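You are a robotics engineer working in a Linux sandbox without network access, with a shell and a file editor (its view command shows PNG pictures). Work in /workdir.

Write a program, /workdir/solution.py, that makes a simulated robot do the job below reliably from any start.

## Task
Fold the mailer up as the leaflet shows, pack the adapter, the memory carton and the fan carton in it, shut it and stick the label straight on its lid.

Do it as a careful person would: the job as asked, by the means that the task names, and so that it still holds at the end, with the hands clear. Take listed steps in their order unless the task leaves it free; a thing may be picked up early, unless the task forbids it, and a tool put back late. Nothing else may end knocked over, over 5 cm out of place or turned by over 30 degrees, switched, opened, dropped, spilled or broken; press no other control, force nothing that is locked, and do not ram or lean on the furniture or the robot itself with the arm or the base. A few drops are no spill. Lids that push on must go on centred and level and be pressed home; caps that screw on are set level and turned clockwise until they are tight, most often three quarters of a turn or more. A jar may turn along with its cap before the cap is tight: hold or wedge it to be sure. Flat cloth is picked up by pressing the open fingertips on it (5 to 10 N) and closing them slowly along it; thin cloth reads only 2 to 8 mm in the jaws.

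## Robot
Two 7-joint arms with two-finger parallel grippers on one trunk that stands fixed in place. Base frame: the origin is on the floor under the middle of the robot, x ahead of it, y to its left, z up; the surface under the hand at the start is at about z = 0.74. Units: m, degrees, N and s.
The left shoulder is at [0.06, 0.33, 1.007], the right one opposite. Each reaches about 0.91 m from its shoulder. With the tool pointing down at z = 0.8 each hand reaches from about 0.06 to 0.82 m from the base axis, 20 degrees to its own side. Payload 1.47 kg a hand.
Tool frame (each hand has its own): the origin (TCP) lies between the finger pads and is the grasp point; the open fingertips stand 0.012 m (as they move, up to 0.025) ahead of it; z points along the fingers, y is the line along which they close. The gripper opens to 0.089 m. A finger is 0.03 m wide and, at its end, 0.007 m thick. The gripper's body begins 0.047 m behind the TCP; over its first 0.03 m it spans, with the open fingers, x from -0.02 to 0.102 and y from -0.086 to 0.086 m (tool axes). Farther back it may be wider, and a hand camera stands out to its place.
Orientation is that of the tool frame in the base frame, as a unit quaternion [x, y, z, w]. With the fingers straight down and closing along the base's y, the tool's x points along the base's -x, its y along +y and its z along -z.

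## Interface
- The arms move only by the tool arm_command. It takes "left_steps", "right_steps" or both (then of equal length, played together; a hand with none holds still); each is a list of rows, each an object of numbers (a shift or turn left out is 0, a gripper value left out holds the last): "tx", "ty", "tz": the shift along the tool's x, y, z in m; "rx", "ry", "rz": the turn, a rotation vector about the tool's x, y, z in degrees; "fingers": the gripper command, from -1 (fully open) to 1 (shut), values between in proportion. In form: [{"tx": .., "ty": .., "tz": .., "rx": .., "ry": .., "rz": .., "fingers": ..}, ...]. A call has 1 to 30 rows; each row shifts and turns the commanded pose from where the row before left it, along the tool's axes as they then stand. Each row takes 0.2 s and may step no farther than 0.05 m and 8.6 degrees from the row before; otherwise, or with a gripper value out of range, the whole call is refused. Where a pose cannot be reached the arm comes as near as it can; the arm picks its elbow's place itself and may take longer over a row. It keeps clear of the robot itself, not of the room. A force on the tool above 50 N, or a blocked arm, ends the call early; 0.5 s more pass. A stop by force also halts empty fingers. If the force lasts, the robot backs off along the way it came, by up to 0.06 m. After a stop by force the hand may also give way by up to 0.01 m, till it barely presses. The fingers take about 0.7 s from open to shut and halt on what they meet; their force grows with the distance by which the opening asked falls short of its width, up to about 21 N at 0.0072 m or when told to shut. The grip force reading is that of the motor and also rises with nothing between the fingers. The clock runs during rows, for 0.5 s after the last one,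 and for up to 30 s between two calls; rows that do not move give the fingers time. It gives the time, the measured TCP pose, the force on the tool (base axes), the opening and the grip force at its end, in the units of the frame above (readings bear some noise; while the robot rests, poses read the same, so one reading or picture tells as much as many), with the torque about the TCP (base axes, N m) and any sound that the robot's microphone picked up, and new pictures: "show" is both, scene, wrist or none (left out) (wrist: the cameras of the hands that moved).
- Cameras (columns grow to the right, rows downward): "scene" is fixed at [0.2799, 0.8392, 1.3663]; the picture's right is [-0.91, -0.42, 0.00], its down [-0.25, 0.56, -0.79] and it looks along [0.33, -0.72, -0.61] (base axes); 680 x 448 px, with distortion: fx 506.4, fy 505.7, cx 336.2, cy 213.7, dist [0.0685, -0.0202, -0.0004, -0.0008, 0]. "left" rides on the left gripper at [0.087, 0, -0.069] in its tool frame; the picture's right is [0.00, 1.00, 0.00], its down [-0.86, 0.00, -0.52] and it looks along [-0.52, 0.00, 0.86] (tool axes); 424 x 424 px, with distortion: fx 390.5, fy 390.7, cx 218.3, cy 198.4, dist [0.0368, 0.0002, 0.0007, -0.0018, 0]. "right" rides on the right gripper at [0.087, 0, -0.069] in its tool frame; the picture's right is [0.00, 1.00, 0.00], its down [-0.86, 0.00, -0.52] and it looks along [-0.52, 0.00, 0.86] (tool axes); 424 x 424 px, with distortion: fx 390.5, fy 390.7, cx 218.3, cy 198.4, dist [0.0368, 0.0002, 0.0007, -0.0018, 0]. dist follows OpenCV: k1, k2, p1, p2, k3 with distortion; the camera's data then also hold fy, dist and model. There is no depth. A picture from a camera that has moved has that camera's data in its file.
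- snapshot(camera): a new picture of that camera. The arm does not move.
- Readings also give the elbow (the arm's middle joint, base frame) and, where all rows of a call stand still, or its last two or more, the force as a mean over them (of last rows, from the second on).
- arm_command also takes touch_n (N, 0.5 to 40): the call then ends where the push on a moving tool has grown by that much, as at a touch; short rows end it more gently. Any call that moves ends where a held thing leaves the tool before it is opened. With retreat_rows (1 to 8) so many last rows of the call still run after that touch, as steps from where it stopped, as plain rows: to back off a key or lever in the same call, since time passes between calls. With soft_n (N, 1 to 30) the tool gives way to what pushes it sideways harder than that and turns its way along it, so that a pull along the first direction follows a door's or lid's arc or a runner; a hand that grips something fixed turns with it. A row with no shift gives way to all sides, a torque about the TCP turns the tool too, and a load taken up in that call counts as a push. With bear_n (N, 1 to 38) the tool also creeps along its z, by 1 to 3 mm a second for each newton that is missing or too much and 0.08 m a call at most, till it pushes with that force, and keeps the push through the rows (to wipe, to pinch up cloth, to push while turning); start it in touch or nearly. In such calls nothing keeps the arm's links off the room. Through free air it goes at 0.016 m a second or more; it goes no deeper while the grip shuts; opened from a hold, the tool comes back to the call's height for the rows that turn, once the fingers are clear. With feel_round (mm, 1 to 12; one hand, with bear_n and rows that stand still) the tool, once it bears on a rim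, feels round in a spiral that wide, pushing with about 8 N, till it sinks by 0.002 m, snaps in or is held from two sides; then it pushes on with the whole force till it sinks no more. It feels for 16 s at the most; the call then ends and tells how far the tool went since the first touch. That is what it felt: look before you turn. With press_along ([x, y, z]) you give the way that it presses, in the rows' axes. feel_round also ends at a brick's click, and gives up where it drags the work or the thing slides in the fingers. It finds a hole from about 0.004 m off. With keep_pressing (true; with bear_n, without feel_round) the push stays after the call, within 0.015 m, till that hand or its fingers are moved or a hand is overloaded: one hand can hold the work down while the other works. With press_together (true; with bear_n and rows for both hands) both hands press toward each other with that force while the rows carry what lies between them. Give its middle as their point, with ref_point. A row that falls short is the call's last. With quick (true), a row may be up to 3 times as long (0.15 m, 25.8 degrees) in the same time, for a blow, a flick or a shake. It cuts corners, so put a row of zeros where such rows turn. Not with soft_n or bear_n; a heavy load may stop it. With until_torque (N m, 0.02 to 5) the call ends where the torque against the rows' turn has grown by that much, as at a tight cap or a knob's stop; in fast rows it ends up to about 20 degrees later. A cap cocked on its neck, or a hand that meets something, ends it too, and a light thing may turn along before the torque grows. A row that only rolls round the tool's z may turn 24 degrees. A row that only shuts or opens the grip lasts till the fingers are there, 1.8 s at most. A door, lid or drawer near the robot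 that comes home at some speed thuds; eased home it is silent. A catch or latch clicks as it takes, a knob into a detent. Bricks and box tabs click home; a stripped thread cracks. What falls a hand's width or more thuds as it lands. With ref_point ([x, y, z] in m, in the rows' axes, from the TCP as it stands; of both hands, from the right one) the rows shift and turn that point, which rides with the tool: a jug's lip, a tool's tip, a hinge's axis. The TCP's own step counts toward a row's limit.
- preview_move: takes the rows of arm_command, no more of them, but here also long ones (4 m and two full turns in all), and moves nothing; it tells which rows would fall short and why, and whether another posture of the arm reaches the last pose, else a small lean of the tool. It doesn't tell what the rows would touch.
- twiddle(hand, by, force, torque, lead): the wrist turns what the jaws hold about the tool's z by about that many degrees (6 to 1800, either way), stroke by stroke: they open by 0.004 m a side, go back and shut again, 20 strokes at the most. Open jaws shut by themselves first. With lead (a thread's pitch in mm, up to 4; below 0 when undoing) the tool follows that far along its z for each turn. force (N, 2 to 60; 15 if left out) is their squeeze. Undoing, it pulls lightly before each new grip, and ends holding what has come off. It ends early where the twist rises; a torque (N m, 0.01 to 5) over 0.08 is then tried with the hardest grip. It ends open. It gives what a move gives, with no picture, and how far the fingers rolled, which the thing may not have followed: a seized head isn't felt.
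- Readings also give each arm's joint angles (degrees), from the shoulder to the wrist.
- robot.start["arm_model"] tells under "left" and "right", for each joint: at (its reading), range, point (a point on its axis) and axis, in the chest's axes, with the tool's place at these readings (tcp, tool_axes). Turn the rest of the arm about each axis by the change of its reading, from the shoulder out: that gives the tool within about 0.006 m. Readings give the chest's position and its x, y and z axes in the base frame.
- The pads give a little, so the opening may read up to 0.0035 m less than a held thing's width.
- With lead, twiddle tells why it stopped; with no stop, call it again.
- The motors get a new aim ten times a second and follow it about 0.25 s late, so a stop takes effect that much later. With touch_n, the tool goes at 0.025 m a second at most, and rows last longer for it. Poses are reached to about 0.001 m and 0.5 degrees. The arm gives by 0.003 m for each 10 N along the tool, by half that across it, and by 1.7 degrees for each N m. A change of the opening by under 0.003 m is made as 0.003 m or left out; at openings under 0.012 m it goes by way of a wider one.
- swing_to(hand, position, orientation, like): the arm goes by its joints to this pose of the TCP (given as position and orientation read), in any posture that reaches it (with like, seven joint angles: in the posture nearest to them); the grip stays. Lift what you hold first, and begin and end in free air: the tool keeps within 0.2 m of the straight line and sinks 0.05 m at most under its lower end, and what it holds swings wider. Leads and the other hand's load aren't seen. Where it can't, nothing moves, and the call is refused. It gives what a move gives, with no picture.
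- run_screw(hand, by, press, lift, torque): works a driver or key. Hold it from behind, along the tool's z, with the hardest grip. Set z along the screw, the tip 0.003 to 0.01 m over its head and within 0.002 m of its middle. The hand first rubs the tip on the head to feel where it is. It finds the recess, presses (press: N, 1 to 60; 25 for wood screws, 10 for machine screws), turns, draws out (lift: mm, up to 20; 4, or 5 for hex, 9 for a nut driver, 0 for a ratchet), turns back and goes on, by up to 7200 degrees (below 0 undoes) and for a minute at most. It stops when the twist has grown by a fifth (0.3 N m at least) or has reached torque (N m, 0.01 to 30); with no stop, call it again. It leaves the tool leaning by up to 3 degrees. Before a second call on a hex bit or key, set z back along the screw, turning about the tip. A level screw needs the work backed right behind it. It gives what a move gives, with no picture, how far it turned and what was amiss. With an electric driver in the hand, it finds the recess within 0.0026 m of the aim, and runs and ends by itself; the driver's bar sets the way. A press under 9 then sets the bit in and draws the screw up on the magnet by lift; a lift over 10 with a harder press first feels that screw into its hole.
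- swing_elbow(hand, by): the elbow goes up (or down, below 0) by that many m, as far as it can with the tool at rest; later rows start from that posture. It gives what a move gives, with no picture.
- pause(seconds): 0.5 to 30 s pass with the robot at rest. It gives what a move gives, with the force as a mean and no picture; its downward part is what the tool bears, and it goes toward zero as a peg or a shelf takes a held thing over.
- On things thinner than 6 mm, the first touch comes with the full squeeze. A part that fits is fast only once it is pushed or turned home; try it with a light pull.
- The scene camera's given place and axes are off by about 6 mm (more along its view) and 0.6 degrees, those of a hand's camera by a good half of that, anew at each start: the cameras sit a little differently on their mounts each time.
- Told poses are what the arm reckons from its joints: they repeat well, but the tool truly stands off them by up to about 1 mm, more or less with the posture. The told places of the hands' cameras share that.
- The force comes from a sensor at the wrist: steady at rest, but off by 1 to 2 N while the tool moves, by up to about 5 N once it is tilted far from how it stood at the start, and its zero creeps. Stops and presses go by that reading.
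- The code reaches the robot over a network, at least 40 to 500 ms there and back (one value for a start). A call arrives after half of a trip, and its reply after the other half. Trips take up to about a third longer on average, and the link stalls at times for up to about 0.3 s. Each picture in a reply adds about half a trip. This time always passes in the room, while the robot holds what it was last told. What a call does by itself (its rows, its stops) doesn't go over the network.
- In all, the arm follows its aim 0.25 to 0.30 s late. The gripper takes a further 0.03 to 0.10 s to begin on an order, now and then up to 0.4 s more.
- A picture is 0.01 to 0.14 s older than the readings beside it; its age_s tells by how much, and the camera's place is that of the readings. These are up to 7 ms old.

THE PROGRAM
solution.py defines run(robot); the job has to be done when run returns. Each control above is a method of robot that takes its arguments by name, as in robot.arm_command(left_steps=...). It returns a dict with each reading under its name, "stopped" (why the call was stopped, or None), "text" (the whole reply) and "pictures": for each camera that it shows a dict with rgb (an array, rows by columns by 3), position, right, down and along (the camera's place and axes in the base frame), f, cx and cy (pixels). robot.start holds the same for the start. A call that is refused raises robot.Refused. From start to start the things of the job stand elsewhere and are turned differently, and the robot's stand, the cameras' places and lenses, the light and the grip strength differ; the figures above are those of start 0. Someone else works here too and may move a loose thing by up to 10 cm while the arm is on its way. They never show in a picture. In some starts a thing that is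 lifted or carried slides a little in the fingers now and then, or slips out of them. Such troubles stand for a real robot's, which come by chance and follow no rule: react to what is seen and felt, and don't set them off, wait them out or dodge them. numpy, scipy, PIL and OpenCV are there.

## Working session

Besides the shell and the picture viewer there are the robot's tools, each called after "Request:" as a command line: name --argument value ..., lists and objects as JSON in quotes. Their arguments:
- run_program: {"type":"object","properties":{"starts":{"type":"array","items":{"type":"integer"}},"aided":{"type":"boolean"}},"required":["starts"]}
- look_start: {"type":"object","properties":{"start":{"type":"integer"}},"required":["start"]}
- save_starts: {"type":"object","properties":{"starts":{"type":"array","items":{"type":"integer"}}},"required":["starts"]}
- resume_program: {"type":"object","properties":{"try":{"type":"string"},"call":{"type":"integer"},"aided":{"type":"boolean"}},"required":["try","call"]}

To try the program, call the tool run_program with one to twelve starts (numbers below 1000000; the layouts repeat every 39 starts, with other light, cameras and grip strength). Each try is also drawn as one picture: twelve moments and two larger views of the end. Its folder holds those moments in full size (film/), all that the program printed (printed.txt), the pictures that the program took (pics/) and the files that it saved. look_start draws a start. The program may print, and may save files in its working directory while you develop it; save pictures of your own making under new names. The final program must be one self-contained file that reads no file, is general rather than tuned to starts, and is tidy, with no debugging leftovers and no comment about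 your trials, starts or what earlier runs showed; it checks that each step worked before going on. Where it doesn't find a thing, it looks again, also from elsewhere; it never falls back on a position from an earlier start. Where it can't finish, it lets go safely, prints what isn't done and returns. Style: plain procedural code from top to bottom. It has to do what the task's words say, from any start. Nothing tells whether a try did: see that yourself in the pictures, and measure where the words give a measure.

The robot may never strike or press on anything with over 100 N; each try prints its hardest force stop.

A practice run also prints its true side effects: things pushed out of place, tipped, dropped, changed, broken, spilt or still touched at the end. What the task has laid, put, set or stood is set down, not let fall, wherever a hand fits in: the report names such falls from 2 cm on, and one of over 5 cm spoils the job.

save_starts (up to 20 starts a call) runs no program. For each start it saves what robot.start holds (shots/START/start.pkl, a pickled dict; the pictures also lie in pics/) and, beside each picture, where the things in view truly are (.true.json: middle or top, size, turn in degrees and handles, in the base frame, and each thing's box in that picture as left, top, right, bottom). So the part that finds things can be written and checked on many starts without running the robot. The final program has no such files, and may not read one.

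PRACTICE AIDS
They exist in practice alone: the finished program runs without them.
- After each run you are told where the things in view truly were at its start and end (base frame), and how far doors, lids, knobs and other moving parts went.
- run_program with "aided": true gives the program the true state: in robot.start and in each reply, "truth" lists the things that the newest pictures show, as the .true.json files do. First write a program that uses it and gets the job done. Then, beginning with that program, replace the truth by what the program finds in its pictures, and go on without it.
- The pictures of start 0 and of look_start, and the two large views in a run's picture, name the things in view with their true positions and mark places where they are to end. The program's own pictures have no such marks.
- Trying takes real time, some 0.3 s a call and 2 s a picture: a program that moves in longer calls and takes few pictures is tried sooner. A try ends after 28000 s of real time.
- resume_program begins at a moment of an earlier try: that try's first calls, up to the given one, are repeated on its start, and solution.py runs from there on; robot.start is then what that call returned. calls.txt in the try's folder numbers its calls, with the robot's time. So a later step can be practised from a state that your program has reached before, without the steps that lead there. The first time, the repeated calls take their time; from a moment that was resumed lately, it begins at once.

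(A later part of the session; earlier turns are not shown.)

Request:
run_program --starts '[223,235,236,244,250,258,260,263,265,267,270,271]'

```text
start 223: the program ran to its end; ended at 1130 s after 720 calls; force stops 0; side effects: none; picture: runs/117_start223/film.png
truly, at the start (base frame, m): mailer middle [0.434, -0.17, 0.741], turned -115.0 degrees; adapter middle [0.666, 0.116, 0.758], turned -115.0 degrees; mailer inside top [0.437, -0.172, 0.743], turned -115.0 degrees; memory carton middle [0.597, 0.148, 0.754], turned -115.0 degrees; fan carton middle [0.524, 0.182, 0.755], turned -115.0 degrees; label middle [0.432, -0.432, 0.815], turned -139.0 degrees; grey work tray middle [0.592, 0.15, 0.744], turned -115.0 degrees; mailer left inner wall middle [0.516, 0.006, 0.741], turned to 0.0 degrees (shut 90.0, open 0.0); mailer left wall top middle [0.502, -0.025, 0.741], turned to 0.0 degrees (shut 90.0, open 0.0); mailer right outer wall middle [0.381, -0.283, 0.741], turned to -0.0 degrees (shut 90.0, open 0.0); mailer right wall top middle [0.366, -0.315, 0.741], turned to 0.0 degrees (shut 90.0, open 0.0); mailer right front ear middle [0.304, -0.237, 0.741], turned to -0.0 degrees (shut 90.0, open 0.0); mailer right back ear middle [0.465, -0.313, 0.741], turned to 0.0 degrees (shut 90.0, open 0.0); mailer right inner wall middle [0.351, -0.346, 0.741], turned to 0.0 degrees (shut 90.0, open 0.0); mailer front wall middle [0.352, -0.132, 0.741], turned to 0.0 degrees (shut 90.0, open 0.0); mailer back wall middle [0.516, -0.209, 0.741], turned to -0.0 degrees (shut 90.0, open 0.0)
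truly, at the end (base frame, m): label middle [0.512, -0.085, 0.804], turned -89.0 degrees; mailer right wall top middle [0.514, -0.154, 0.805], turned to 88.1 degrees (shut 90.0, open 0.0); mailer left wall top middle [0.51, 0.026, 0.805], turned to 90.0 degrees (shut 90.0, open 0.0); label feeder middle [0.456, -0.46, 0.777], turned -139.0 degrees; mailer right outer wall middle [0.514, -0.158, 0.773], turned to 89.6 degrees (shut 90.0, open 0.0); mailer right lid wing middle [0.515, -0.144, 0.779], turned to 95.1 degrees (shut 90.0, open 0.0); mailer right inner wall middle [0.514, -0.151, 0.774], turned to 91.3 degrees (shut 90.0, open 0.0); mailer left outer wall middle [0.51, 0.029, 0.773], turned to 89.6 degrees (shut 90.0, open 0.0); mailer left lid wing middle [0.511, 0.016, 0.779], turned to 95.3 degrees (shut 90.0, open 0.0); mailer left inner wall middle [0.51, 0.022, 0.774], turned to 89.4 degrees (shut 90.0, open 0.0); mailer lid middle [0.512, -0.064, 0.802], turned to 91.5 degrees (shut 90.0, open 0.0); grey work tray middle [0.592, 0.15, 0.744], turned -115.0 degrees; mailer front wall middle [0.452, -0.066, 0.773], turned to 89.4 degrees (shut 90.0, open 0.0); mailer tuck flap middle [0.456, -0.066, 0.772], turned to 88.1 degrees (shut 90.0, open 0.0); mailer back wall middle [0.57, -0.063, 0.773], turned to 90.8 degrees (shut 90.0, open 0.0)
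truly, parts that move: mailer left inner wall turns from 90 (shut) to 0 (open) degrees: 0 at the start, 0 to 110.1 on the way, 89.4 at the end; mailer left wall top turns from 90 (shut) to 0 (open) degrees: 0 at the start, -0.1 to 99.4 on the way, 90 at the end; mailer right outer wall turns from 90 (shut) to 0 (open) degrees: -0 at the start, -0 to 90.4 on the way, 89.6 at the end; mailer right wall top turns from 90 (shut) to 0 (open) degrees: 0 at the start, 0 to 99.3 on the way, 88.1 at the end; mailer right front ear turns from 90 (shut) to 0 (open) degrees: -0 at the start, -1.5 to 155.6 on the way, 89.5 at the end; mailer right back ear turns from 90 (shut) to 0 (open) degrees: 0 at the start, -70.3 to 160.1 on the way, 89.5 at the end; mailer right inner wall turns from 90 (shut) to 0 (open) degrees: 0 at the start, 0 to 109.8 on the way, 91.3 at the end; mailer front wall turns from 90 (shut) to 0 (open) degrees: 0 at the start, 0 to 124.9 on the way, 89.4 at the end
The mailer is folded, packed, shut and labelled.

start 235: the program ran to its end; ended at 1146 s after 653 calls; force stops 0; side effects: none; picture: runs/117_start235/film.png
truly, at the start (base frame, m): mailer middle [0.487, -0.04, 0.741], turned -63.0 degrees; adapter middle [0.724, 0.233, 0.758], turned -99.0 degrees; mailer inside top [0.491, -0.038, 0.743], turned -63.0 degrees; memory carton middle [0.649, 0.245, 0.754], turned -99.0 degrees; fan carton middle [0.569, 0.258, 0.755], turned -99.0 degrees; label middle [0.58, -0.322, 0.815], turned -108.0 degrees; mailer right front ear middle [0.46, -0.184, 0.741], turned to -0.0 degrees (shut 90.0, open 0.0); mailer front wall middle [0.407, -0.081, 0.741], turned to 0.0 degrees (shut 90.0, open 0.0); mailer right outer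 wall middle [0.544, -0.151, 0.741], turned to -0.0 degrees (shut 90.0, open 0.0); mailer right wall top middle [0.56, -0.183, 0.741], turned to 0.0 degrees (shut 90.0, open 0.0); mailer right inner wall middle [0.575, -0.213, 0.741], turned to 0.0 degrees (shut 90.0, open 0.0); mailer right back ear middle [0.619, -0.103, 0.741], turned to 0.0 degrees (shut 90.0, open 0.0); mailer left front ear middle [0.355, 0.023, 0.741], turned to -0.0 degrees (shut 90.0, open 0.0); mailer back wall middle [0.568, 0.001, 0.741], turned to -0.0 degrees (shut 90.0, open 0.0); label feeder middle [0.615, -0.334, 0.777], turned -108.0 degrees; mailer left outer wall middle [0.43, 0.071, 0.741], turned to -0.0 degrees (shut 90.0, open 0.0)
truly, at the end (base frame, m): label middle [0.516, 0.008, 0.804], turned -89.0 degrees; mailer right wall top middle [0.518, -0.061, 0.805], turned to 84.0 degrees (shut 90.0, open 0.0); mailer left wall top middle [0.514, 0.119, 0.805], turned to 86.8 degrees (shut 90.0, open 0.0); mailer right outer wall middle [0.518, -0.064, 0.773], turned to 89.6 degrees (shut 90.0, open 0.0); mailer right lid wing middle [0.518, -0.051, 0.779], turned to 95.1 degrees (shut 90.0, open 0.0); mailer right inner wall middle [0.517, -0.057, 0.774], turned to 95.3 degrees (shut 90.0, open 0.0); mailer left lid wing middle [0.515, 0.111, 0.779], turned to 90.9 degrees (shut 90.0, open 0.0); mailer left outer wall middle [0.513, 0.123, 0.773], turned to 89.6 degrees (shut 90.0, open 0.0); label feeder middle [0.615, -0.334, 0.777], turned -108.0 degrees; mailer lid middle [0.516, 0.029, 0.802], turned to 91.5 degrees (shut 90.0, open 0.0); mailer front wall middle [0.456, 0.028, 0.773], turned to 89.4 degrees (shut 90.0, open 0.0); mailer tuck flap middle [0.459, 0.028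, 0.772], turned to 88.1 degrees (shut 90.0, open 0.0); grey work tray middle [0.643, 0.246, 0.744], turned -99.0 degrees; mailer back wall middle [0.574, 0.03, 0.773], turned to 90.8 degrees (shut 90.0, open 0.0)
truly, parts that move: mailer right front ear turns from 90 (shut) to 0 (open) degrees: -0 at the start, -1.5 to 154.2 on the way, 89.5 at the end; mailer front wall turns from 90 (shut) to 0 (open) degrees: 0 at the start, 0 to 125.3 on the way, 89.4 at the end; mailer right outer wall turns from 90 (shut) to 0 (open) degrees: -0 at the start, -0 to 90.4 on the way, 89.6 at the end; mailer right wall top turns from 90 (shut) to 0 (open) degrees: 0 at the start, -0.1 to 99.6 on the way, 84 at the end; mailer right inner wall turns from 90 (shut) to 0 (open) degrees: 0 at the start, 0 to 109.9 on the way, 95.3 at the end; mailer right back ear turns from 90 (shut) to 0 (open) degrees: 0 at the start, -54.9 to 158.3 on the way, 89.5 at the end; mailer left front ear turns from 90 (shut) to 0 (open) degrees: -0 at the start, -1.5 to 158.4 on the way, 89.5 at the end; mailer back wall turns from 90 (shut) to 0 (open) degrees: -0 at the start, -0 to 156.4 on the way, 90.8 at the end
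The mailer is folded, packed, shut and labelled.

start 236: the program ran to its end; ended at 1336 s after 654 calls; force stops 0; side effects: none; picture: runs/117_start236/film.png
truly, at the start (base frame, m): mailer middle [0.5, -0.113, 0.741], turned -121.0 degrees; adapter middle [0.725, 0.214, 0.758], turned 1.0 degrees; mailer inside top [0.503, -0.115, 0.743], turned -121.0 degrees; memory carton middle [0.726, 0.138, 0.754], turned 1.0 degrees; fan carton middle [0.728, 0.057, 0.755], turned 1.0 degrees; label middle [0.513, -0.477, 0.815], turned -120.0 degrees; mailer right lid wing middle [0.6, -0.296, 0.741], turned to 0.0 degrees (shut 90.0, open 0.0); mailer right back ear middle [0.517, -0.258, 0.741], turned to 0.0 degrees (shut 90.0, open 0.0); label feeder middle [0.545, -0.496, 0.777], turned -120.0 degrees; mailer lid middle [0.654, -0.205, 0.741], turned to -0.0 degrees (shut 90.0, open 0.0); mailer right outer wall middle [0.436, -0.22, 0.741], turned to -0.0 degrees (shut 90.0, open 0.0); mailer back wall middle [0.578, -0.159, 0.741], turned to -0.0 degrees (shut 90.0, open 0.0); mailer left front ear middle [0.483, 0.033, 0.741], turned to -0.0 degrees (shut 90.0, open 0.0); mailer tuck flap middle [0.727, -0.249, 0.741], turned to -0.0 degrees (shut 90.0, open 0.0); mailer left inner wall middle [0.6, 0.054, 0.741], turned to 0.0 degrees (shut 90.0, open 0.0); mailer left wall top middle [0.582, 0.024, 0.741], turned to 0.0 degrees (shut 90.0, open 0.0)
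truly, at the end (base frame, m): label middle [0.518, 0.006, 0.804], turned -88.0 degrees; mailer right wall top middle [0.521, -0.06, 0.805], turned to 86.0 degrees (shut 90.0, open 0.0); mailer left wall top middle [0.516, 0.12, 0.805], turned to 84.1 degrees (shut 90.0, open 0.0); mailer right outer wall middle [0.521, -0.063, 0.773], turned to 89.6 degrees (shut 90.0, open 0.0); mailer right lid wing middle [0.522, -0.049, 0.779], turned to 96.1 degrees (shut 90.0, open 0.0); mailer right inner wall middle [0.521, -0.056, 0.774], turned to 93.4 degrees (shut 90.0, open 0.0); mailer left outer wall middle [0.516, 0.124, 0.773], turned to 89.6 degrees (shut 90.0, open 0.0); mailer left lid wing middle [0.517, 0.11, 0.779], turned to 94.7 degrees (shut 90.0, open 0.0); mailer left inner wall middle [0.516, 0.117, 0.774], turned to 95.3 degrees (shut 90.0, open 0.0); mailer lid middle [0.519, 0.03, 0.802], turned to 91.5 degrees (shut 90.0, open 0.0); mailer front wall middle [0.459, 0.028, 0.773], turned to 89.4 degrees (shut 90.0, open 0.0); mailer tuck flap middle [0.462, 0.029, 0.772], turned to 88.1 degrees (shut 90.0, open 0.0); mailer back wall middle [0.577, 0.032, 0.773], turned to 90.8 degrees (shut 90.0, open 0.0); label feeder middle [0.544, -0.496, 0.777], turned -120.0 degrees; grey work tray middle [0.727, 0.132, 0.744], turned 1.0 degrees
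truly, parts that move: mailer right lid wing turns from 90 (shut) to 0 (open) degrees: 0 at the start, 0 to 166 on the way, 96.1 at the end; mailer right back ear turns from 90 (shut) to 0 (open) degrees: 0 at the start, -68.2 to 157.6 on the way, 89.5 at the end; mailer lid turns from 90 (shut) to 0 (open) degrees: -0 at the start, -1.5 to 91.5 on the way, 91.5 at the end; mailer right outer wall turns from 90 (shut) to 0 (open) degrees: -0 at the start, -0.6 to 90.4 on the way, 89.6 at the end; mailer back wall turns from 90 (shut) to 0 (open) degrees: -0 at the start, -0 to 159.7 on the way, 90.8 at the end; mailer left front ear turns from 90 (shut) to 0 (open) degrees: -0 at the start, -1.5 to 156.4 on the way, 89.5 at the end; mailer tuck flap turns from 90 (shut) to 0 (open) degrees: -0 at the start, -0 to 128.6 on the way, 88.1 at the end; mailer left inner wall turns from 90 (shut) to 0 (open) degrees: 0 at the start, 0 to 107.2 on the way, 95.3 at the end
The mailer is folded, packed, shut and labelled.

start 244: the program ran to its end; ended at 1271 s after 651 calls; force stops 0; side effects: none; picture: runs/117_start244/film.png
truly, at the start (base frame, m): mailer middle [0.546, -0.138, 0.741], turned -115.0 degrees; adapter middle [0.531, 0.211, 0.758], turned 90.0 degrees; mailer inside top [0.55, -0.14, 0.743], turned -115.0 degrees; memory carton middle [0.607, 0.21, 0.754], turned 90.0 degrees; fan carton middle [0.688, 0.21, 0.755], turned 90.0 degrees; label middle [0.613, -0.419, 0.815], turned -115.0 degrees; mailer right outer wall middle [0.494, -0.252, 0.741], turned to -0.0 degrees (shut 90.0, open 0.0); mailer right wall top middle [0.479, -0.283, 0.741], turned to 0.0 degrees (shut 90.0, open 0.0); mailer right front ear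 middle [0.416, -0.206, 0.741], turned to -0.0 degrees (shut 90.0, open 0.0); mailer right inner wall middle [0.465, -0.315, 0.741], turned to 0.0 degrees (shut 90.0, open 0.0); mailer right back ear middle [0.578, -0.281, 0.741], turned to 0.0 degrees (shut 90.0, open 0.0); mailer front wall middle [0.464, -0.1, 0.741], turned to 0.0 degrees (shut 90.0, open 0.0); mailer back wall middle [0.628, -0.176, 0.741], turned to -0.0 degrees (shut 90.0, open 0.0); mailer right lid wing middle [0.665, -0.31, 0.741], turned to 0.0 degrees (shut 90.0, open 0.0); grey work tray middle [0.613, 0.21, 0.744], turned 90.0 degrees; mailer left front ear middle [0.514, 0.005, 0.741], turned to -0.0 degrees (shut 90.0, open 0.0)
truly, at the end (base frame, m): label middle [0.515, -0.024, 0.804], turned -88.0 degrees; mailer right wall top middle [0.52, -0.093, 0.804], turned to 92.3 degrees (shut 90.0, open 0.0); mailer left wall top middle [0.511, 0.087, 0.805], turned to 89.4 degrees (shut 90.0, open 0.0); mailer right outer wall middle [0.52, -0.096, 0.773], turned to 89.6 degrees (shut 90.0, open 0.0); mailer right lid wing middle [0.52, -0.082, 0.779], turned to 96.1 degrees (shut 90.0, open 0.0); mailer right inner wall middle [0.519, -0.089, 0.773], turned to 87.0 degrees (shut 90.0, open 0.0); mailer left outer wall middle [0.511, 0.09, 0.773], turned to 89.6 degrees (shut 90.0, open 0.0); mailer left lid wing middle [0.512, 0.077, 0.779], turned to 94.7 degrees (shut 90.0, open 0.0); mailer lid middle [0.516, -0.003, 0.802], turned to 91.5 degrees (shut 90.0, open 0.0); mailer front wall middle [0.456, -0.006, 0.773], turned to 89.4 degrees (shut 90.0, open 0.0); mailer tuck flap middle [0.459, -0.006, 0.772], turned to 88.1 degrees (shut 90.0, open 0.0); grey work tray middle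 [0.613, 0.21, 0.744], turned 90.0 degrees; label feeder middle [0.646, -0.435, 0.777], turned -115.0 degrees; mailer back wall middle [0.574, 0.0, 0.773], turned to 90.8 degrees (shut 90.0, open 0.0)
truly, parts that move: mailer right outer wall turns from 90 (shut) to 0 (open) degrees: -0 at the start, -0 to 90.4 on the way, 89.6 at the end; mailer right wall top turns from 90 (shut) to 0 (open) degrees: 0 at the start, 0 to 99.2 on the way, 92.3 at the end; mailer right front ear turns from 90 (shut) to 0 (open) degrees: -0 at the start, -1.5 to 158 on the way, 89.5 at the end; mailer right inner wall turns from 90 (shut) to 0 (open) degrees: 0 at the start, 0 to 99.6 on the way, 87 at the end; mailer right back ear turns from 90 (shut) to 0 (open) degrees: 0 at the start, -72.1 to 158.2 on the way, 89.5 at the end; mailer front wall turns from 90 (shut) to 0 (open) degrees: 0 at the start, 0 to 125.3 on the way, 89.4 at the end; mailer back wall turns from 90 (shut) to 0 (open) degrees: -0 at the start, -0 to 160.6 on the way, 90.8 at the end; mailer right lid wing turns from 90 (shut) to 0 (open) degrees: 0 at the start, 0 to 166.7 on the way, 96.1 at the end
The mailer is folded, packed, shut and labelled.

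start 250: the program ran to its end; ended at 1191 s after 693 calls; force stops 0; side effects: none; picture: runs/117_start250/film.png
truly, at the start (base frame, m): mailer middle [0.572, -0.24, 0.741], turned -107.0 degrees; adapter middle [0.826, 0.079, 0.758], turned -102.0 degrees; mailer inside top [0.575, -0.241, 0.743], turned -107.0 degrees; memory carton middle [0.752, 0.095, 0.754], turned -102.0 degrees; fan carton middle [0.673, 0.113, 0.755], turned -102.0 degrees; label middle [0.601, -0.535, 0.815], turned -81.0 degrees; mailer right front ear middle [0.452, -0.324, 0.741], turned to -0.0 degrees (shut 90.0, open 0.0); mailer right outer wall middle [0.534, -0.359, 0.741], turned to -0.0 degrees (shut 90.0, open 0.0); mailer right wall top middle [0.524, -0.392, 0.741], turned to 0.0 degrees (shut 90.0, open 0.0); mailer right inner wall middle [0.514, -0.425, 0.741], turned to 0.0 degrees (shut 90.0, open 0.0); mailer left inner wall middle [0.629, -0.054, 0.741], turned to 0.0 degrees (shut 90.0, open 0.0); mailer left front ear middle [0.521, -0.102, 0.741], turned to -0.0 degrees (shut 90.0, open 0.0); mailer front wall middle [0.485, -0.213, 0.741], turned to 0.0 degrees (shut 90.0, open 0.0); mailer right back ear middle [0.622, -0.377, 0.741], turned to 0.0 degrees (shut 90.0, open 0.0); mailer left wall top middle [0.619, -0.087, 0.741], turned to 0.0 degrees (shut 90.0, open 0.0); grey work tray middle [0.746, 0.097, 0.744], turned -102.0 degrees
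truly, at the end (base frame, m): label middle [0.587, -0.11, 0.804], turned -92.0 degrees; mailer right wall top middle [0.585, -0.179, 0.805], turned to 85.1 degrees (shut 90.0, open 0.0); mailer left wall top middle [0.589, 0.001, 0.805], turned to 87.4 degrees (shut 90.0, open 0.0); mailer right outer wall middle [0.584, -0.183, 0.773], turned to 89.6 degrees (shut 90.0, open 0.0); mailer right lid wing middle [0.586, -0.17, 0.779], turned to 94.4 degrees (shut 90.0, open 0.0); mailer right inner wall middle [0.585, -0.176, 0.774], turned to 94.2 degrees (shut 90.0, open 0.0); mailer left outer wall middle [0.589, 0.004, 0.773], turned to 89.6 degrees (shut 90.0, open 0.0); mailer left lid wing middle [0.59, -0.01, 0.779], turned to 95.5 degrees (shut 90.0, open 0.0); mailer lid middle [0.587, -0.089, 0.802], turned to 91.5 degrees (shut 90.0, open 0.0); label feeder middle [0.638, -0.529, 0.777], turned -81.0 degrees; mailer front wall middle [0.527, -0.088, 0.773], turned to 89.4 degrees (shut 90.0, open 0.0); mailer tuck flap middle [0.53, -0.088, 0.772], turned to 88.1 degrees (shut 90.0, open 0.0); mailer back wall middle [0.645, -0.091, 0.773], turned to 90.8 degrees (shut 90.0, open 0.0); grey work tray middle [0.746, 0.097, 0.744], turned -102.0 degrees
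truly, parts that move: mailer right front ear turns from 90 (shut) to 0 (open) degrees: -0 at the start, -1.5 to 156.3 on the way, 89.5 at the end; mailer right outer wall turns from 90 (shut) to 0 (open) degrees: -0 at the start, -0 to 90.4 on the way, 89.6 at the end; mailer right wall top turns from 90 (shut) to 0 (open) degrees: 0 at the start, 0 to 99.5 on the way, 85.1 at the end; mailer right inner wall turns from 90 (shut) to 0 (open) degrees: 0 at the start, 0 to 108.6 on the way, 94.2 at the end; mailer left inner wall turns from 90 (shut) to 0 (open) degrees: 0 at the start, 0 to 99.1 on the way, 91.9 at the end; mailer left front ear turns from 90 (shut) to 0 (open) degrees: -0 at the start, -1.5 to 156.5 on the way, 89.5 at the end; mailer front wall turns from 90 (shut) to 0 (open) degrees: 0 at the start, 0 to 124.9 on the way, 89.4 at the end; mailer right back ear turns from 90 (shut) to 0 (open) degrees: 0 at the start, -62.3 to 158.6 on the way, 89.5 at the end
The mailer is folded, packed, shut and labelled.

start 258: the program ran to its end; ended at 1126 s after 670 calls; force stops 0; side effects: none; picture: runs/117_start258/film.png
truly, at the start (base frame, m): mailer middle [0.494, -0.141, 0.741], turned -111.0 degrees; adapter middle [0.443, 0.143, 0.758], turned 100.0 degrees; mailer inside top [0.498, -0.142, 0.743], turned -111.0 degrees; memory carton middle [0.517, 0.157, 0.754], turned 100.0 degrees; fan carton middle [0.597, 0.172, 0.755], turned 100.0 degrees; label middle [0.448, -0.503, 0.815], turned -100.0 degrees; mailer right front ear middle [0.369, -0.218, 0.741], turned to -0.0 degrees (shut 90.0, open 0.0); mailer right wall top middle [0.437, -0.29, 0.741], turned to 0.0 degrees (shut 90.0, open 0.0); mailer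 right inner wall middle [0.425, -0.322, 0.741], turned to 0.0 degrees (shut 90.0, open 0.0); mailer right outer wall middle [0.45, -0.258, 0.741], turned to -0.0 degrees (shut 90.0, open 0.0); mailer left front ear middle [0.452, -0.001, 0.741], turned to -0.0 degrees (shut 90.0, open 0.0); mailer right back ear middle [0.536, -0.281, 0.741], turned to 0.0 degrees (shut 90.0, open 0.0); mailer front wall middle [0.41, -0.109, 0.741], turned to 0.0 degrees (shut 90.0, open 0.0); grey work tray middle [0.523, 0.158, 0.744], turned 100.0 degrees; mailer left wall top middle [0.551, 0.009, 0.741], turned to 0.0 degrees (shut 90.0, open 0.0); mailer left inner wall middle [0.563, 0.041, 0.741], turned to 0.0 degrees (shut 90.0, open 0.0)
truly, at the end (base frame, m): label middle [0.508, -0.094, 0.804], turned -90.0 degrees; mailer right wall top middle [0.511, -0.163, 0.805], turned to 86.3 degrees (shut 90.0, open 0.0); mailer left wall top middle [0.509, 0.018, 0.805], turned to 89.3 degrees (shut 90.0, open 0.0); mailer right outer wall middle [0.511, -0.166, 0.773], turned to 89.6 degrees (shut 90.0, open 0.0); mailer right lid wing middle [0.512, -0.153, 0.779], turned to 94.3 degrees (shut 90.0, open 0.0); mailer right inner wall middle [0.511, -0.159, 0.774], turned to 93.0 degrees (shut 90.0, open 0.0); mailer left outer wall middle [0.509, 0.021, 0.773], turned to 89.6 degrees (shut 90.0, open 0.0); mailer left lid wing middle [0.51, 0.007, 0.779], turned to 95.2 degrees (shut 90.0, open 0.0); grey work tray middle [0.523, 0.158, 0.744], turned 100.0 degrees; label feeder middle [0.484, -0.51, 0.777], turned -100.0 degrees; mailer lid middle [0.511, -0.073, 0.802], turned to 91.5 degrees (shut 90.0, open 0.0); mailer front wall middle [0.451, -0.073, 0.773], turned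 to 89.4 degrees (shut 90.0, open 0.0); mailer tuck flap middle [0.454, -0.073, 0.772], turned to 88.1 degrees (shut 90.0, open 0.0); mailer back wall middle [0.569, -0.072, 0.773], turned to 90.8 degrees (shut 90.0, open 0.0)
truly, parts that move: mailer right front ear turns from 90 (shut) to 0 (open) degrees: -0 at the start, -1.5 to 155.7 on the way, 89.5 at the end; mailer right wall top turns from 90 (shut) to 0 (open) degrees: 0 at the start, 0 to 99.5 on the way, 86.3 at the end; mailer right inner wall turns from 90 (shut) to 0 (open) degrees: 0 at the start, 0 to 100.4 on the way, 93 at the end; mailer right outer wall turns from 90 (shut) to 0 (open) degrees: -0 at the start, -0.1 to 90.4 on the way, 89.6 at the end; mailer left front ear turns from 90 (shut) to 0 (open) degrees: -0 at the start, -1.4 to 155.6 on the way, 89.5 at the end; mailer right back ear turns from 90 (shut) to 0 (open) degrees: 0 at the start, -71.5 to 159.6 on the way, 89.5 at the end; mailer front wall turns from 90 (shut) to 0 (open) degrees: 0 at the start, 0 to 124.9 on the way, 89.4 at the end; mailer left wall top turns from 90 (shut) to 0 (open) degrees: 0 at the start, -0.1 to 99.6 on the way, 89.3 at the end
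The mailer is folded, packed, shut and labelled.

start 260: the program ran to its end; ended at 1187 s after 652 calls; force stops 0; side effects: none; picture: runs/117_start260/film.png
truly, at the start (base frame, m): mailer middle [0.474, -0.084, 0.741], turned -105.0 degrees; adapter middle [0.531, 0.288, 0.758], turned 66.0 degrees; mailer inside top [0.478, -0.085, 0.743], turned -105.0 degrees; memory carton middle [0.601, 0.258, 0.754], turned 66.0 degrees; fan carton middle [0.675, 0.226, 0.755], turned 66.0 degrees; label middle [0.574, -0.378, 0.815], turned -82.0 degrees; mailer right back ear middle [0.531, -0.219, 0.741], turned to 0.0 degrees (shut 90.0, open 0.0); mailer right outer wall middle [0.442, -0.205, 0.741], turned to -0.0 degrees (shut 90.0, open 0.0); mailer right wall top middle [0.433, -0.239, 0.741], turned to 0.0 degrees (shut 90.0, open 0.0); mailer right inner wall middle [0.425, -0.272, 0.741], turned to 0.0 degrees (shut 90.0, open 0.0); mailer right lid wing middle [0.622, -0.232, 0.741], turned to 0.0 degrees (shut 90.0, open 0.0); label feeder middle [0.611, -0.373, 0.777], turned -82.0 degrees; mailer back wall middle [0.562, -0.107, 0.741], turned to -0.0 degrees (shut 90.0, open 0.0); mailer right front ear middle [0.358, -0.174, 0.741], turned to -0.0 degrees (shut 90.0, open 0.0); mailer lid middle [0.648, -0.13, 0.741], turned to -0.0 degrees (shut 90.0, open 0.0); mailer front wall middle [0.387, -0.061, 0.741], turned to -0.0 degrees (shut 90.0, open 0.0)
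truly, at the end (base frame, m): label middle [0.516, 0.009, 0.804], turned -88.0 degrees; mailer right wall top middle [0.52, -0.062, 0.805], turned to 84.7 degrees (shut 90.0, open 0.0); mailer left wall top middle [0.514, 0.119, 0.805], turned to 86.5 degrees (shut 90.0, open 0.0); mailer right outer wall middle [0.52, -0.065, 0.773], turned to 89.6 degrees (shut 90.0, open 0.0); mailer right lid wing middle [0.52, -0.052, 0.779], turned to 94.6 degrees (shut 90.0, open 0.0); mailer right inner wall middle [0.52, -0.058, 0.774], turned to 94.7 degrees (shut 90.0, open 0.0); mailer left lid wing middle [0.515, 0.11, 0.779], turned to 89.9 degrees (shut 90.0, open 0.0); mailer left outer wall middle [0.513, 0.122, 0.773], turned to 89.6 degrees (shut 90.0, open 0.0); mailer left inner wall middle [0.514, 0.115, 0.774], turned to 92.9 degrees (shut 90.0, open 0.0); mailer lid middle [0.517, 0.028, 0.802], turned to 91.5 degrees (shut 90.0, open 0.0); label feeder middle [0.611, -0.373, 0.777], turned -82.0 degrees; grey work tray middle [0.606, 0.256, 0.744], turned 66.0 degrees; mailer front wall middle [0.457, 0.026, 0.773], turned to 89.4 degrees (shut 90.0, open 0.0); mailer tuck flap middle [0.46, 0.026, 0.772], turned to 88.1 degrees (shut 90.0, open 0.0); mailer back wall middle [0.575, 0.03, 0.773], turned to 90.8 degrees (shut 90.0, open 0.0)
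truly, parts that move: mailer right back ear turns from 90 (shut) to 0 (open) degrees: 0 at the start, -71.6 to 157.3 on the way, 89.5 at the end; mailer right outer wall turns from 90 (shut) to 0 (open) degrees: -0 at the start, -0.4 to 90.4 on the way, 89.6 at the end; mailer right wall top turns from 90 (shut) to 0 (open) degrees: 0 at the start, 0 to 99.4 on the way, 84.7 at the end; mailer right inner wall turns from 90 (shut) to 0 (open) degrees: 0 at the start, 0 to 108.4 on the way, 94.7 at the end; mailer right lid wing turns from 90 (shut) to 0 (open) degrees: 0 at the start, 0 to 164.1 on the way, 94.6 at the end; mailer back wall turns from 90 (shut) to 0 (open) degrees: -0 at the start, -0 to 160.5 on the way, 90.8 at the end; mailer right front ear turns from 90 (shut) to 0 (open) degrees: -0 at the start, -1.4 to 157.9 on the way, 89.5 at the end; mailer lid turns from 90 (shut) to 0 (open) degrees: -0 at the start, -1.2 to 91.5 on the way, 91.5 at the end
The mailer is folded, packed, shut and labelled.

start 263: the program ran to its end; ended at 1057 s after 636 calls; force stops 0; side effects: none; picture: runs/117_start263/film.png
truly, at the start (base frame, m): mailer middle [0.579, -0.112, 0.741], turned -96.0 degrees; adapter middle [0.733, 0.226, 0.758], turned -108.0 degrees; mailer inside top [0.583, -0.112, 0.743], turned -96.0 degrees; memory carton middle [0.661, 0.25, 0.754], turned -108.0 degrees; fan carton middle [0.584, 0.275, 0.755], turned -108.0 degrees; label middle [0.667, -0.339, 0.815], turned -88.0 degrees; mailer right front ear middle [0.478, -0.218, 0.741], turned to -0.0 degrees (shut 90.0, open 0.0); mailer front wall middle [0.489, -0.103, 0.741], turned to 0.0 degrees (shut 90.0, open 0.0); mailer left front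 ear middle [0.502, 0.013, 0.741], turned to -0.0 degrees (shut 90.0, open 0.0); mailer left inner wall middle [0.599, 0.081, 0.741], turned to 0.0 degrees (shut 90.0, open 0.0); mailer right outer wall middle [0.566, -0.236, 0.741], turned to -0.0 degrees (shut 90.0, open 0.0); mailer left wall top middle [0.595, 0.047, 0.741], turned to 0.0 degrees (shut 90.0, open 0.0); mailer right wall top middle [0.562, -0.271, 0.741], turned to 0.0 degrees (shut 90.0, open 0.0); mailer left outer wall middle [0.591, 0.012, 0.741], turned to -0.0 degrees (shut 90.0, open 0.0); mailer right inner wall middle [0.559, -0.305, 0.741], turned to 0.0 degrees (shut 90.0, open 0.0); grey work tray middle [0.655, 0.252, 0.744], turned -108.0 degrees
truly, at the end (base frame, m): label middle [0.499, -0.006, 0.804], turned -91.0 degrees; mailer right wall top middle [0.499, -0.074, 0.805], turned to 85.8 degrees (shut 90.0, open 0.0); mailer left wall top middle [0.5, 0.106, 0.805], turned to 85.7 degrees (shut 90.0, open 0.0); mailer right outer wall middle [0.499, -0.077, 0.773], turned to 89.6 degrees (shut 90.0, open 0.0); mailer right lid wing middle [0.5, -0.064, 0.779], turned to 94.0 degrees (shut 90.0, open 0.0); mailer right inner wall middle [0.499, -0.07, 0.774], turned to 93.6 degrees (shut 90.0, open 0.0); mailer left outer wall middle [0.5, 0.11, 0.773], turned to 89.6 degrees (shut 90.0, open 0.0); mailer left lid wing middle [0.501, 0.096, 0.779], turned to 94.5 degrees (shut 90.0, open 0.0); mailer left inner wall middle [0.5, 0.103, 0.774], turned to 93.7 degrees (shut 90.0, open 0.0); mailer lid middle [0.5, 0.016, 0.802], turned to 91.5 degrees (shut 90.0, open 0.0); mailer front wall middle [0.44, 0.017, 0.773], turned to 89.4 degrees (shut 90.0, open 0.0); mailer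 tuck flap middle [0.443, 0.017, 0.772], turned to 88.1 degrees (shut 90.0, open 0.0); mailer back wall middle [0.558, 0.016, 0.773], turned to 90.8 degrees (shut 90.0, open 0.0); grey work tray middle [0.655, 0.252, 0.744], turned -108.0 degrees; label feeder middle [0.703, -0.338, 0.777], turned -88.0 degrees
truly, parts that move: mailer right front ear turns from 90 (shut) to 0 (open) degrees: -0 at the start, -1.4 to 152.9 on the way, 89.5 at the end; mailer front wall turns from 90 (shut) to 0 (open) degrees: 0 at the start, 0 to 124.9 on the way, 89.4 at the end; mailer left front ear turns from 90 (shut) to 0 (open) degrees: -0 at the start, -1.4 to 158.9 on the way, 89.5 at the end; mailer left inner wall turns from 90 (shut) to 0 (open) degrees: 0 at the start, 0 to 99.9 on the way, 93.7 at the end; mailer right outer wall turns from 90 (shut) to 0 (open) degrees: -0 at the start, -0 to 90.4 on the way, 89.6 at the end; mailer left wall top turns from 90 (shut) to 0 (open) degrees: 0 at the start, 0 to 99.5 on the way, 85.7 at the end; mailer right wall top turns from 90 (shut) to 0 (open) degrees: 0 at the start, -0.1 to 99.6 on the way, 85.8 at the end; mailer left outer wall turns from 90 (shut) to 0 (open) degrees: -0 at the start, -0.9 to 90.4 on the way, 89.6 at the end
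The mailer is folded, packed, shut and labelled.

start 265: the program ran to its end; ended at 1184 s after 631 calls; force stops 0; side effects: none; picture: runs/117_start265/film.png
truly, at the start (base frame, m): mailer middle [0.534, -0.151, 0.741], turned -101.0 degrees; adapter middle [0.592, 0.186, 0.758], turned 63.0 degrees; mailer inside top [0.538, -0.151, 0.743], turned -101.0 degrees; memory carton middle [0.66, 0.151, 0.754], turned 63.0 degrees; fan carton middle [0.732, 0.114, 0.755], turned 63.0 degrees; label middle [0.665, -0.487, 0.815], turned -64.0 degrees; mailer left inner wall middle [0.572, 0.04, 0.741], turned to 0.0 degrees (shut 90.0, open 0.0); mailer left wall top middle [0.565, 0.006, 0.741], turned to 0.0 degrees (shut 90.0, open 0.0); mailer left front ear middle [0.469, -0.019, 0.741], turned to -0.0 degrees (shut 90.0, open 0.0); mailer left outer wall middle [0.558, -0.028, 0.741], turned to -0.0 degrees (shut 90.0, open 0.0); grey work tray middle [0.665, 0.148, 0.744], turned 63.0 degrees; mailer right front ear middle [0.424, -0.247, 0.741], turned to -0.0 degrees (shut 90.0, open 0.0); mailer front wall middle [0.446, -0.133, 0.741], turned to 0.0 degrees (shut 90.0, open 0.0); mailer right outer wall middle [0.51, -0.273, 0.741], turned to -0.0 degrees (shut 90.0, open 0.0); mailer left back ear middle [0.644, -0.054, 0.741], turned to 0.0 degrees (shut 90.0, open 0.0); mailer right wall top middle [0.503, -0.307, 0.741], turned to 0.0 degrees (shut 90.0, open 0.0)
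truly, at the end (base frame, m): label middle [0.533, -0.056, 0.804], turned -89.0 degrees; mailer right wall top middle [0.536, -0.127, 0.804], turned to 92.7 degrees (shut 90.0, open 0.0); mailer left wall top middle [0.53, 0.054, 0.805], turned to 88.9 degrees (shut 90.0, open 0.0); mailer right outer wall middle [0.536, -0.13, 0.773], turned to 89.6 degrees (shut 90.0, open 0.0); mailer right lid wing middle [0.537, -0.116, 0.779], turned to 95.5 degrees (shut 90.0, open 0.0); mailer right inner wall middle [0.536, -0.123, 0.773], turned to 86.6 degrees (shut 90.0, open 0.0); mailer left outer wall middle [0.53, 0.057, 0.773], turned to 89.6 degrees (shut 90.0, open 0.0); mailer left lid wing middle [0.532, 0.044, 0.779], turned to 93.9 degrees (shut 90.0, open 0.0); mailer lid middle [0.534, -0.036, 0.802], turned to 91.5 degrees (shut 90.0, open 0.0); mailer front wall middle [0.474, -0.038, 0.773], turned to 89.4 degrees (shut 90.0, open 0.0); mailer tuck flap middle [0.477, -0.038, 0.772], turned to 88.1 degrees (shut 90.0, open 0.0); mailer back wall middle [0.592, -0.035, 0.773], turned to 90.8 degrees (shut 90.0, open 0.0); grey work tray middle [0.665, 0.148, 0.744], turned 63.0 degrees; label feeder middle [0.699, -0.471, 0.777], turned -64.0 degrees
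truly, parts that move: mailer left inner wall turns from 90 (shut) to 0 (open) degrees: 0 at the start, 0 to 110 on the way, 90.5 at the end; mailer left wall top turns from 90 (shut) to 0 (open) degrees: 0 at the start, -0.1 to 99.5 on the way, 88.9 at the end; mailer left front ear turns from 90 (shut) to 0 (open) degrees: -0 at the start, -0.9 to 153.7 on the way, 89.5 at the end; mailer left outer wall turns from 90 (shut) to 0 (open) degrees: -0 at the start, -0.1 to 90.4 on the way, 89.6 at the end; mailer right front ear turns from 90 (shut) to 0 (open) degrees: -0 at the start, -1.4 to 158 on the way, 89.5 at the end; mailer front wall turns from 90 (shut) to 0 (open) degrees: 0 at the start, 0 to 125 on the way, 89.4 at the end; mailer right outer wall turns from 90 (shut) to 0 (open) degrees: -0 at the start, -0 to 90.4 on the way, 89.6 at the end; mailer left back ear turns from 90 (shut) to 0 (open) degrees: 0 at the start, -71.5 to 156.5 on the way, 89.5 at the end
The mailer is folded, packed, shut and labelled.

start 267: the program ran to its end; ended at 1278 s after 654 calls; force stops 0; side effects: none; picture: runs/117_start267/film.png
truly, at the start (base frame, m): mailer middle [0.492, -0.051, 0.741], turned -108.0 degrees; adapter middle [0.623, 0.248, 0.758], turned 114.0 degrees; mailer inside top [0.496, -0.052, 0.743], turned -108.0 degrees; memory carton middle [0.692, 0.279, 0.754], turned 114.0 degrees; fan carton middle [0.766, 0.312, 0.755], turned 114.0 degrees; label middle [0.578, -0.372, 0.815], turned -65.0 degrees; mailer right outer wall middle [0.454, -0.17, 0.741], turned to -0.0 degrees (shut 90.0, open 0.0); mailer right wall top middle [0.443, -0.203, 0.741], turned to 0.0 degrees (shut 90.0, open 0.0); mailer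 right front ear middle [0.372, -0.135, 0.741], turned to -0.0 degrees (shut 90.0, open 0.0); mailer right inner wall middle [0.433, -0.236, 0.741], turned to 0.0 degrees (shut 90.0, open 0.0); mailer right back ear middle [0.541, -0.189, 0.741], turned to 0.0 degrees (shut 90.0, open 0.0); mailer front wall middle [0.406, -0.024, 0.741], turned to 0.0 degrees (shut 90.0, open 0.0); mailer back wall middle [0.578, -0.079, 0.741], turned to -0.0 degrees (shut 90.0, open 0.0); mailer left inner wall middle [0.551, 0.134, 0.741], turned to 0.0 degrees (shut 90.0, open 0.0); mailer left front ear middle [0.442, 0.087, 0.741], turned to -0.0 degrees (shut 90.0, open 0.0); mailer left wall top middle [0.541, 0.101, 0.741], turned to 0.0 degrees (shut 90.0, open 0.0)
truly, at the end (base frame, m): label middle [0.513, 0.0, 0.804], turned -90.0 degrees; mailer right wall top middle [0.514, -0.067, 0.805], turned to 86.0 degrees (shut 90.0, open 0.0); mailer left wall top middle [0.511, 0.113, 0.805], turned to 86.5 degrees (shut 90.0, open 0.0); mailer right outer wall middle [0.514, -0.071, 0.773], turned to 89.6 degrees (shut 90.0, open 0.0); mailer right lid wing middle [0.515, -0.057, 0.779], turned to 94.5 degrees (shut 90.0, open 0.0); mailer right inner wall middle [0.514, -0.064, 0.774], turned to 93.3 degrees (shut 90.0, open 0.0); mailer left outer wall middle [0.511, 0.116, 0.773], turned to 89.6 degrees (shut 90.0, open 0.0); mailer left lid wing middle [0.512, 0.103, 0.779], turned to 93.7 degrees (shut 90.0, open 0.0); mailer left inner wall middle [0.511, 0.109, 0.774], turned to 92.9 degrees (shut 90.0, open 0.0); label feeder middle [0.612, -0.356, 0.777], turned -65.0 degrees; mailer lid middle [0.513, 0.023, 0.802], turned to 91.5 degrees (shut 90.0, open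 0.0); mailer front wall middle [0.453, 0.022, 0.773], turned to 89.4 degrees (shut 90.0, open 0.0); mailer tuck flap middle [0.456, 0.022, 0.772], turned to 88.1 degrees (shut 90.0, open 0.0); mailer back wall middle [0.571, 0.024, 0.773], turned to 90.8 degrees (shut 90.0, open 0.0); grey work tray middle [0.698, 0.281, 0.744], turned 114.0 degrees
truly, parts that move: mailer right outer wall turns from 90 (shut) to 0 (open) degrees: -0 at the start, -0 to 90.4 on the way, 89.6 at the end; mailer right wall top turns from 90 (shut) to 0 (open) degrees: 0 at the start, 0 to 99.4 on the way, 86 at the end; mailer right front ear turns from 90 (shut) to 0 (open) degrees: -0 at the start, -1.5 to 153.2 on the way, 89.5 at the end; mailer right inner wall turns from 90 (shut) to 0 (open) degrees: 0 at the start, 0 to 109.5 on the way, 93.3 at the end; mailer right back ear turns from 90 (shut) to 0 (open) degrees: 0 at the start, -68.4 to 158 on the way, 89.5 at the end; mailer front wall turns from 90 (shut) to 0 (open) degrees: 0 at the start, 0 to 125.2 on the way, 89.4 at the end; mailer back wall turns from 90 (shut) to 0 (open) degrees: -0 at the start, -0 to 159.8 on the way, 90.8 at the end; mailer left inner wall turns from 90 (shut) to 0 (open) degrees: 0 at the start, 0 to 109.4 on the way, 92.9 at the end
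The mailer is folded, packed, shut and labelled.

start 270: the program ran to its end; ended at 1169 s after 634 calls; force stops 0; side effects: none; picture: runs/117_start270/film.png
truly, at the start (base frame, m): mailer middle [0.434, -0.022, 0.741], turned -100.0 degrees; adapter middle [0.571, 0.267, 0.758], turned -91.0 degrees; mailer inside top [0.438, -0.022, 0.743], turned -100.0 degrees; memory carton middle [0.495, 0.269, 0.754], turned -91.0 degrees; fan carton middle [0.414, 0.27, 0.755], turned -91.0 degrees; label middle [0.622, -0.268, 0.815], turned -74.0 degrees; mailer front wall middle [0.345, -0.007, 0.741], turned to 0.0 degrees (shut 90.0, open 0.0); mailer right front ear middle [0.327, -0.121, 0.741], turned to -0.0 degrees (shut 90.0, open 0.0); mailer right outer wall middle [0.413, -0.145, 0.741], turned to -0.0 degrees (shut 90.0, open 0.0); mailer right wall top middle [0.407, -0.179, 0.741], turned to 0.0 degrees (shut 90.0, open 0.0); mailer back wall middle [0.523, -0.037, 0.741], turned to -0.0 degrees (shut 90.0, open 0.0); mailer right back ear middle [0.503, -0.151, 0.741], turned to 0.0 degrees (shut 90.0, open 0.0); mailer right inner wall middle [0.402, -0.213, 0.741], turned to 0.0 degrees (shut 90.0, open 0.0); grey work tray middle [0.489, 0.269, 0.744], turned -91.0 degrees; mailer left front ear middle [0.365, 0.108, 0.741], turned to -0.0 degrees (shut 90.0, open 0.0); mailer left outer wall middle [0.455, 0.102, 0.741], turned to -0.0 degrees (shut 90.0, open 0.0)
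truly, at the end (base frame, m): label middle [0.516, 0.003, 0.804], turned -88.0 degrees; mailer right wall top middle [0.519, -0.067, 0.805], turned to 90.3 degrees (shut 90.0, open 0.0); mailer left wall top middle [0.514, 0.113, 0.805], turned to 89.4 degrees (shut 90.0, open 0.0); mailer right outer wall middle [0.519, -0.07, 0.773], turned to 89.6 degrees (shut 90.0, open 0.0); mailer right lid wing middle [0.52, -0.057, 0.779], turned to 94.4 degrees (shut 90.0, open 0.0); mailer right inner wall middle [0.519, -0.063, 0.773], turned to 89.1 degrees (shut 90.0, open 0.0); mailer left lid wing middle [0.515, 0.105, 0.779], turned to 90.3 degrees (shut 90.0, open 0.0); mailer left outer wall middle [0.514, 0.117, 0.773], turned to 89.6 degrees (shut 90.0, open 0.0); label feeder middle [0.657, -0.258, 0.777], turned -74.0 degrees; grey work tray middle [0.489, 0.269, 0.744], turned -91.0 degrees; mailer lid middle [0.517, 0.023, 0.802], turned to 91.5 degrees (shut 90.0, open 0.0); mailer front wall middle [0.457, 0.021, 0.773], turned to 89.4 degrees (shut 90.0, open 0.0); mailer tuck flap middle [0.46, 0.022, 0.772], turned to 88.1 degrees (shut 90.0, open 0.0); mailer back wall middle [0.575, 0.025, 0.773], turned to 90.8 degrees (shut 90.0, open 0.0)
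truly, parts that move: mailer front wall turns from 90 (shut) to 0 (open) degrees: 0 at the start, 0 to 125.4 on the way, 89.4 at the end; mailer right front ear turns from 90 (shut) to 0 (open) degrees: -0 at the start, -1.5 to 156.2 on the way, 89.5 at the end; mailer right outer wall turns from 90 (shut) to 0 (open) degrees: -0 at the start, -0.5 to 90.4 on the way, 89.6 at the end; mailer right wall top turns from 90 (shut) to 0 (open) degrees: 0 at the start, -0.1 to 99.3 on the way, 90.3 at the end; mailer back wall turns from 90 (shut) to 0 (open) degrees: -0 at the start, -0 to 159.3 on the way, 90.8 at the end; mailer right back ear turns from 90 (shut) to 0 (open) degrees: 0 at the start, -65.8 to 160 on the way, 89.5 at the end; mailer right inner wall turns from 90 (shut) to 0 (open) degrees: 0 at the start, 0 to 110.4 on the way, 89.1 at the end; mailer left front ear turns from 90 (shut) to 0 (open) degrees: -0 at the start, -1.5 to 155.9 on the way, 89.5 at the end
The mailer is folded, packed, shut and labelled.

start 271: the program ran to its end; ended at 1172 s after 721 calls; force stops 0; side effects: none; picture: runs/117_start271/film.png
truly, at the start (base frame, m): mailer middle [0.521, -0.075, 0.741], turned -57.0 degrees; adapter middle [0.549, 0.273, 0.758], turned -97.0 degrees; mailer inside top [0.524, -0.073, 0.743], turned -57.0 degrees; memory carton middle [0.474, 0.282, 0.754], turned -97.0 degrees; fan carton middle [0.393, 0.293, 0.755], turned -97.0 degrees; label middle [0.671, -0.315, 0.815], turned -91.0 degrees; grey work tray middle [0.468, 0.283, 0.744], turned -97.0 degrees; mailer left inner wall middle [0.414, 0.087, 0.741], turned to 0.0 degrees (shut 90.0, open 0.0); mailer left wall top middle [0.433, 0.058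, 0.741], turned to 0.0 degrees (shut 90.0, open 0.0); mailer left back ear middle [0.532, 0.071, 0.741], turned to 0.0 degrees (shut 90.0, open 0.0); mailer left outer wall middle [0.452, 0.029, 0.741], turned to -0.0 degrees (shut 90.0, open 0.0); mailer front wall middle [0.446, -0.125, 0.741], turned to 0.0 degrees (shut 90.0, open 0.0); mailer left lid wing middle [0.614, 0.112, 0.741], turned to 0.0 degrees (shut 90.0, open 0.0); mailer right front ear middle [0.51, -0.221, 0.741], turned to -0.0 degrees (shut 90.0, open 0.0); mailer left front ear middle [0.383, -0.027, 0.741], turned to -0.0 degrees (shut 90.0, open 0.0); mailer right outer wall middle [0.59, -0.18, 0.741], turned to -0.0 degrees (shut 90.0, open 0.0)
truly, at the end (base frame, m): label middle [0.525, 0.004, 0.804], turned -89.0 degrees; mailer right wall top middle [0.525, -0.064, 0.805], turned to 86.1 degrees (shut 90.0, open 0.0); mailer left wall top middle [0.522, 0.116, 0.805], turned to 87.0 degrees (shut 90.0, open 0.0); mailer right outer wall middle [0.525, -0.067, 0.773], turned to 89.6 degrees (shut 90.0, open 0.0); mailer right lid wing middle [0.526, -0.054, 0.779], turned to 94.1 degrees (shut 90.0, open 0.0); mailer right inner wall middle [0.525, -0.06, 0.774], turned to 93.3 degrees (shut 90.0, open 0.0); mailer left lid wing middle [0.523, 0.108, 0.779], turned to 90.6 degrees (shut 90.0, open 0.0); mailer left outer wall middle [0.522, 0.12, 0.773], turned to 89.6 degrees (shut 90.0, open 0.0); mailer left inner wall middle [0.522, 0.113, 0.774], turned to 92.3 degrees (shut 90.0, open 0.0); grey work tray middle [0.468, 0.283, 0.744], turned -97.0 degrees; mailer lid middle [0.524, 0.026, 0.802], turned to 91.5 degrees (shut 90.0, open 0.0); mailer front wall middle [0.464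, 0.025, 0.773], turned to 89.4 degrees (shut 90.0, open 0.0); mailer tuck flap middle [0.467, 0.025, 0.772], turned to 88.1 degrees (shut 90.0, open 0.0); label feeder middle [0.708, -0.315, 0.777], turned -91.0 degrees; mailer back wall middle [0.582, 0.027, 0.773], turned to 90.8 degrees (shut 90.0, open 0.0)
truly, parts that move: mailer left inner wall turns from 90 (shut) to 0 (open) degrees: 0 at the start, 0 to 109.6 on the way, 92.3 at the end; mailer left wall top turns from 90 (shut) to 0 (open) degrees: 0 at the start, -0.1 to 99.5 on the way, 87 at the end; mailer left back ear turns from 90 (shut) to 0 (open) degrees: 0 at the start, -69.6 to 154.2 on the way, 89.5 at the end; mailer left outer wall turns from 90 (shut) to 0 (open) degrees: -0 at the start, -0 to 90.4 on the way, 89.6 at the end; mailer front wall turns from 90 (shut) to 0 (open) degrees: 0 at the start, 0 to 125.2 on the way, 89.4 at the end; mailer left lid wing turns from 90 (shut) to 0 (open) degrees: 0 at the start, -16.7 to 164.4 on the way, 90.6 at the end; mailer right front ear turns from 90 (shut) to 0 (open) degrees: -0 at the start, -1.5 to 155.8 on the way, 89.5 at the end; mailer left front ear turns from 90 (shut) to 0 (open) degrees: -0 at the start, -1.4 to 156.4 on the way, 89.5 at the end
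The mailer is folded, packed, shut and labelled.
```

```bash
cd /workdir && ./lg 14 117 'TROUBLE|STOP|GAVE|SHORT|refused|thud|peeled|label [01]|pre|^set'
```

```text
--- 117_start223
TROUBLE c278 the mailer has moved fold_side confirm 0.6/-0.3/98 11.0/-0.4/99
TROUBLE c409 a thing slipped out of the fingers pack bring path 0.4/0.2/99
peeled [0.2 0.3 -0.6] 0.4
c718 label 1.00 [21 -1 66] 180 err [0 0 0] 0.0
--- 117_start235
set [-27.7 0.2 17.5] [-28 0 14.2] 44.1 16.7
set [13.7 -0.3 11.5] [14.3 0 7.6] 39.8 10.9
peeled [0.3 0.3 -0.3] 0.4
c651 label 1.00 [21 0 66] 180 err [0 0 0] 0.0
--- 117_start236
set [-27.6 0.4 16.9] [-28 0 14.2] 44.1 16.6
set [14.9 0.4 10.2] [14.4 0 7.6] 39.8 12.9
peeled [-0.6 0.4 -1] 0.4
c652 label 1.00 [22 -1 66] -180 err [0 0 0] 0.0
--- 117_start244
peeled [-0.1 0.2 -0.6] 0.4
c649 label 1.00 [21 0 66] 179 err [0 0 0] 0.0
--- 117_start250
set [17.6 0.7 12.5] [16.9 0 7.6] 40.0 10.2
peeled [0.1 -0.1 -0.8] 0.5
c691 label 1.00 [21 1 66] 179 err [0 0 0] 0.0
--- 117_start258
c90 label 0.75 [344 145 77] -171 err [0 0 0] 0.0
peeled [0.4 -0.5 -0.7] 0.3
c668 label 1.00 [20 -3 66] 179 err [0 0 0] 0.0
--- 117_start260
set [13.5 0.4 11] [13.9 0 7.6] 39.4 7.0
peeled [0.4 0.3 -0.7] 0.3
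c650 label 1.00 [20 -2 66] 180 err [0 0 0] 0.0
--- 117_start263
set [-28.3 0.6 16.5] [-28 0 14.2] 43.9 16.8
peeled [-0.1 -0.1 0.2] 0.4
c634 label 1.00 [22 -1 66] 180 err [0 0 0] 0.0
--- 117_start265
peeled [-0.8 -0.2 -0.5] 0.5
c629 label 1.00 [19 0 66] 180 err [0 0 0] 0.0
--- 117_start267
set [13.9 0.4 10.5] [14.3 0 7.6] 39.6 8.3
peeled [0.6 -0.3 -0.2] 0.5
c652 label 1.00 [23 -1 66] 180 err [0 0 0] 0.0
--- 117_start270
peeled [0.7 -0.2 -0.5] 0.4
c632 label 1.00 [19 -2 66] -180 err [0 0 0] 0.0
--- 117_start271
refused 162
TROUBLE c409 a thing slipped out of the fingers pack bring path 0.7/-0.4/92
set [43.7 0 22.4] [43.4 0 19.7] 53.6 8.7
peeled [-0.3 -0.1 0.1] 0.5
c719 label 1.00 [21 1 66] 180 err [0 0 0] 0.0
```

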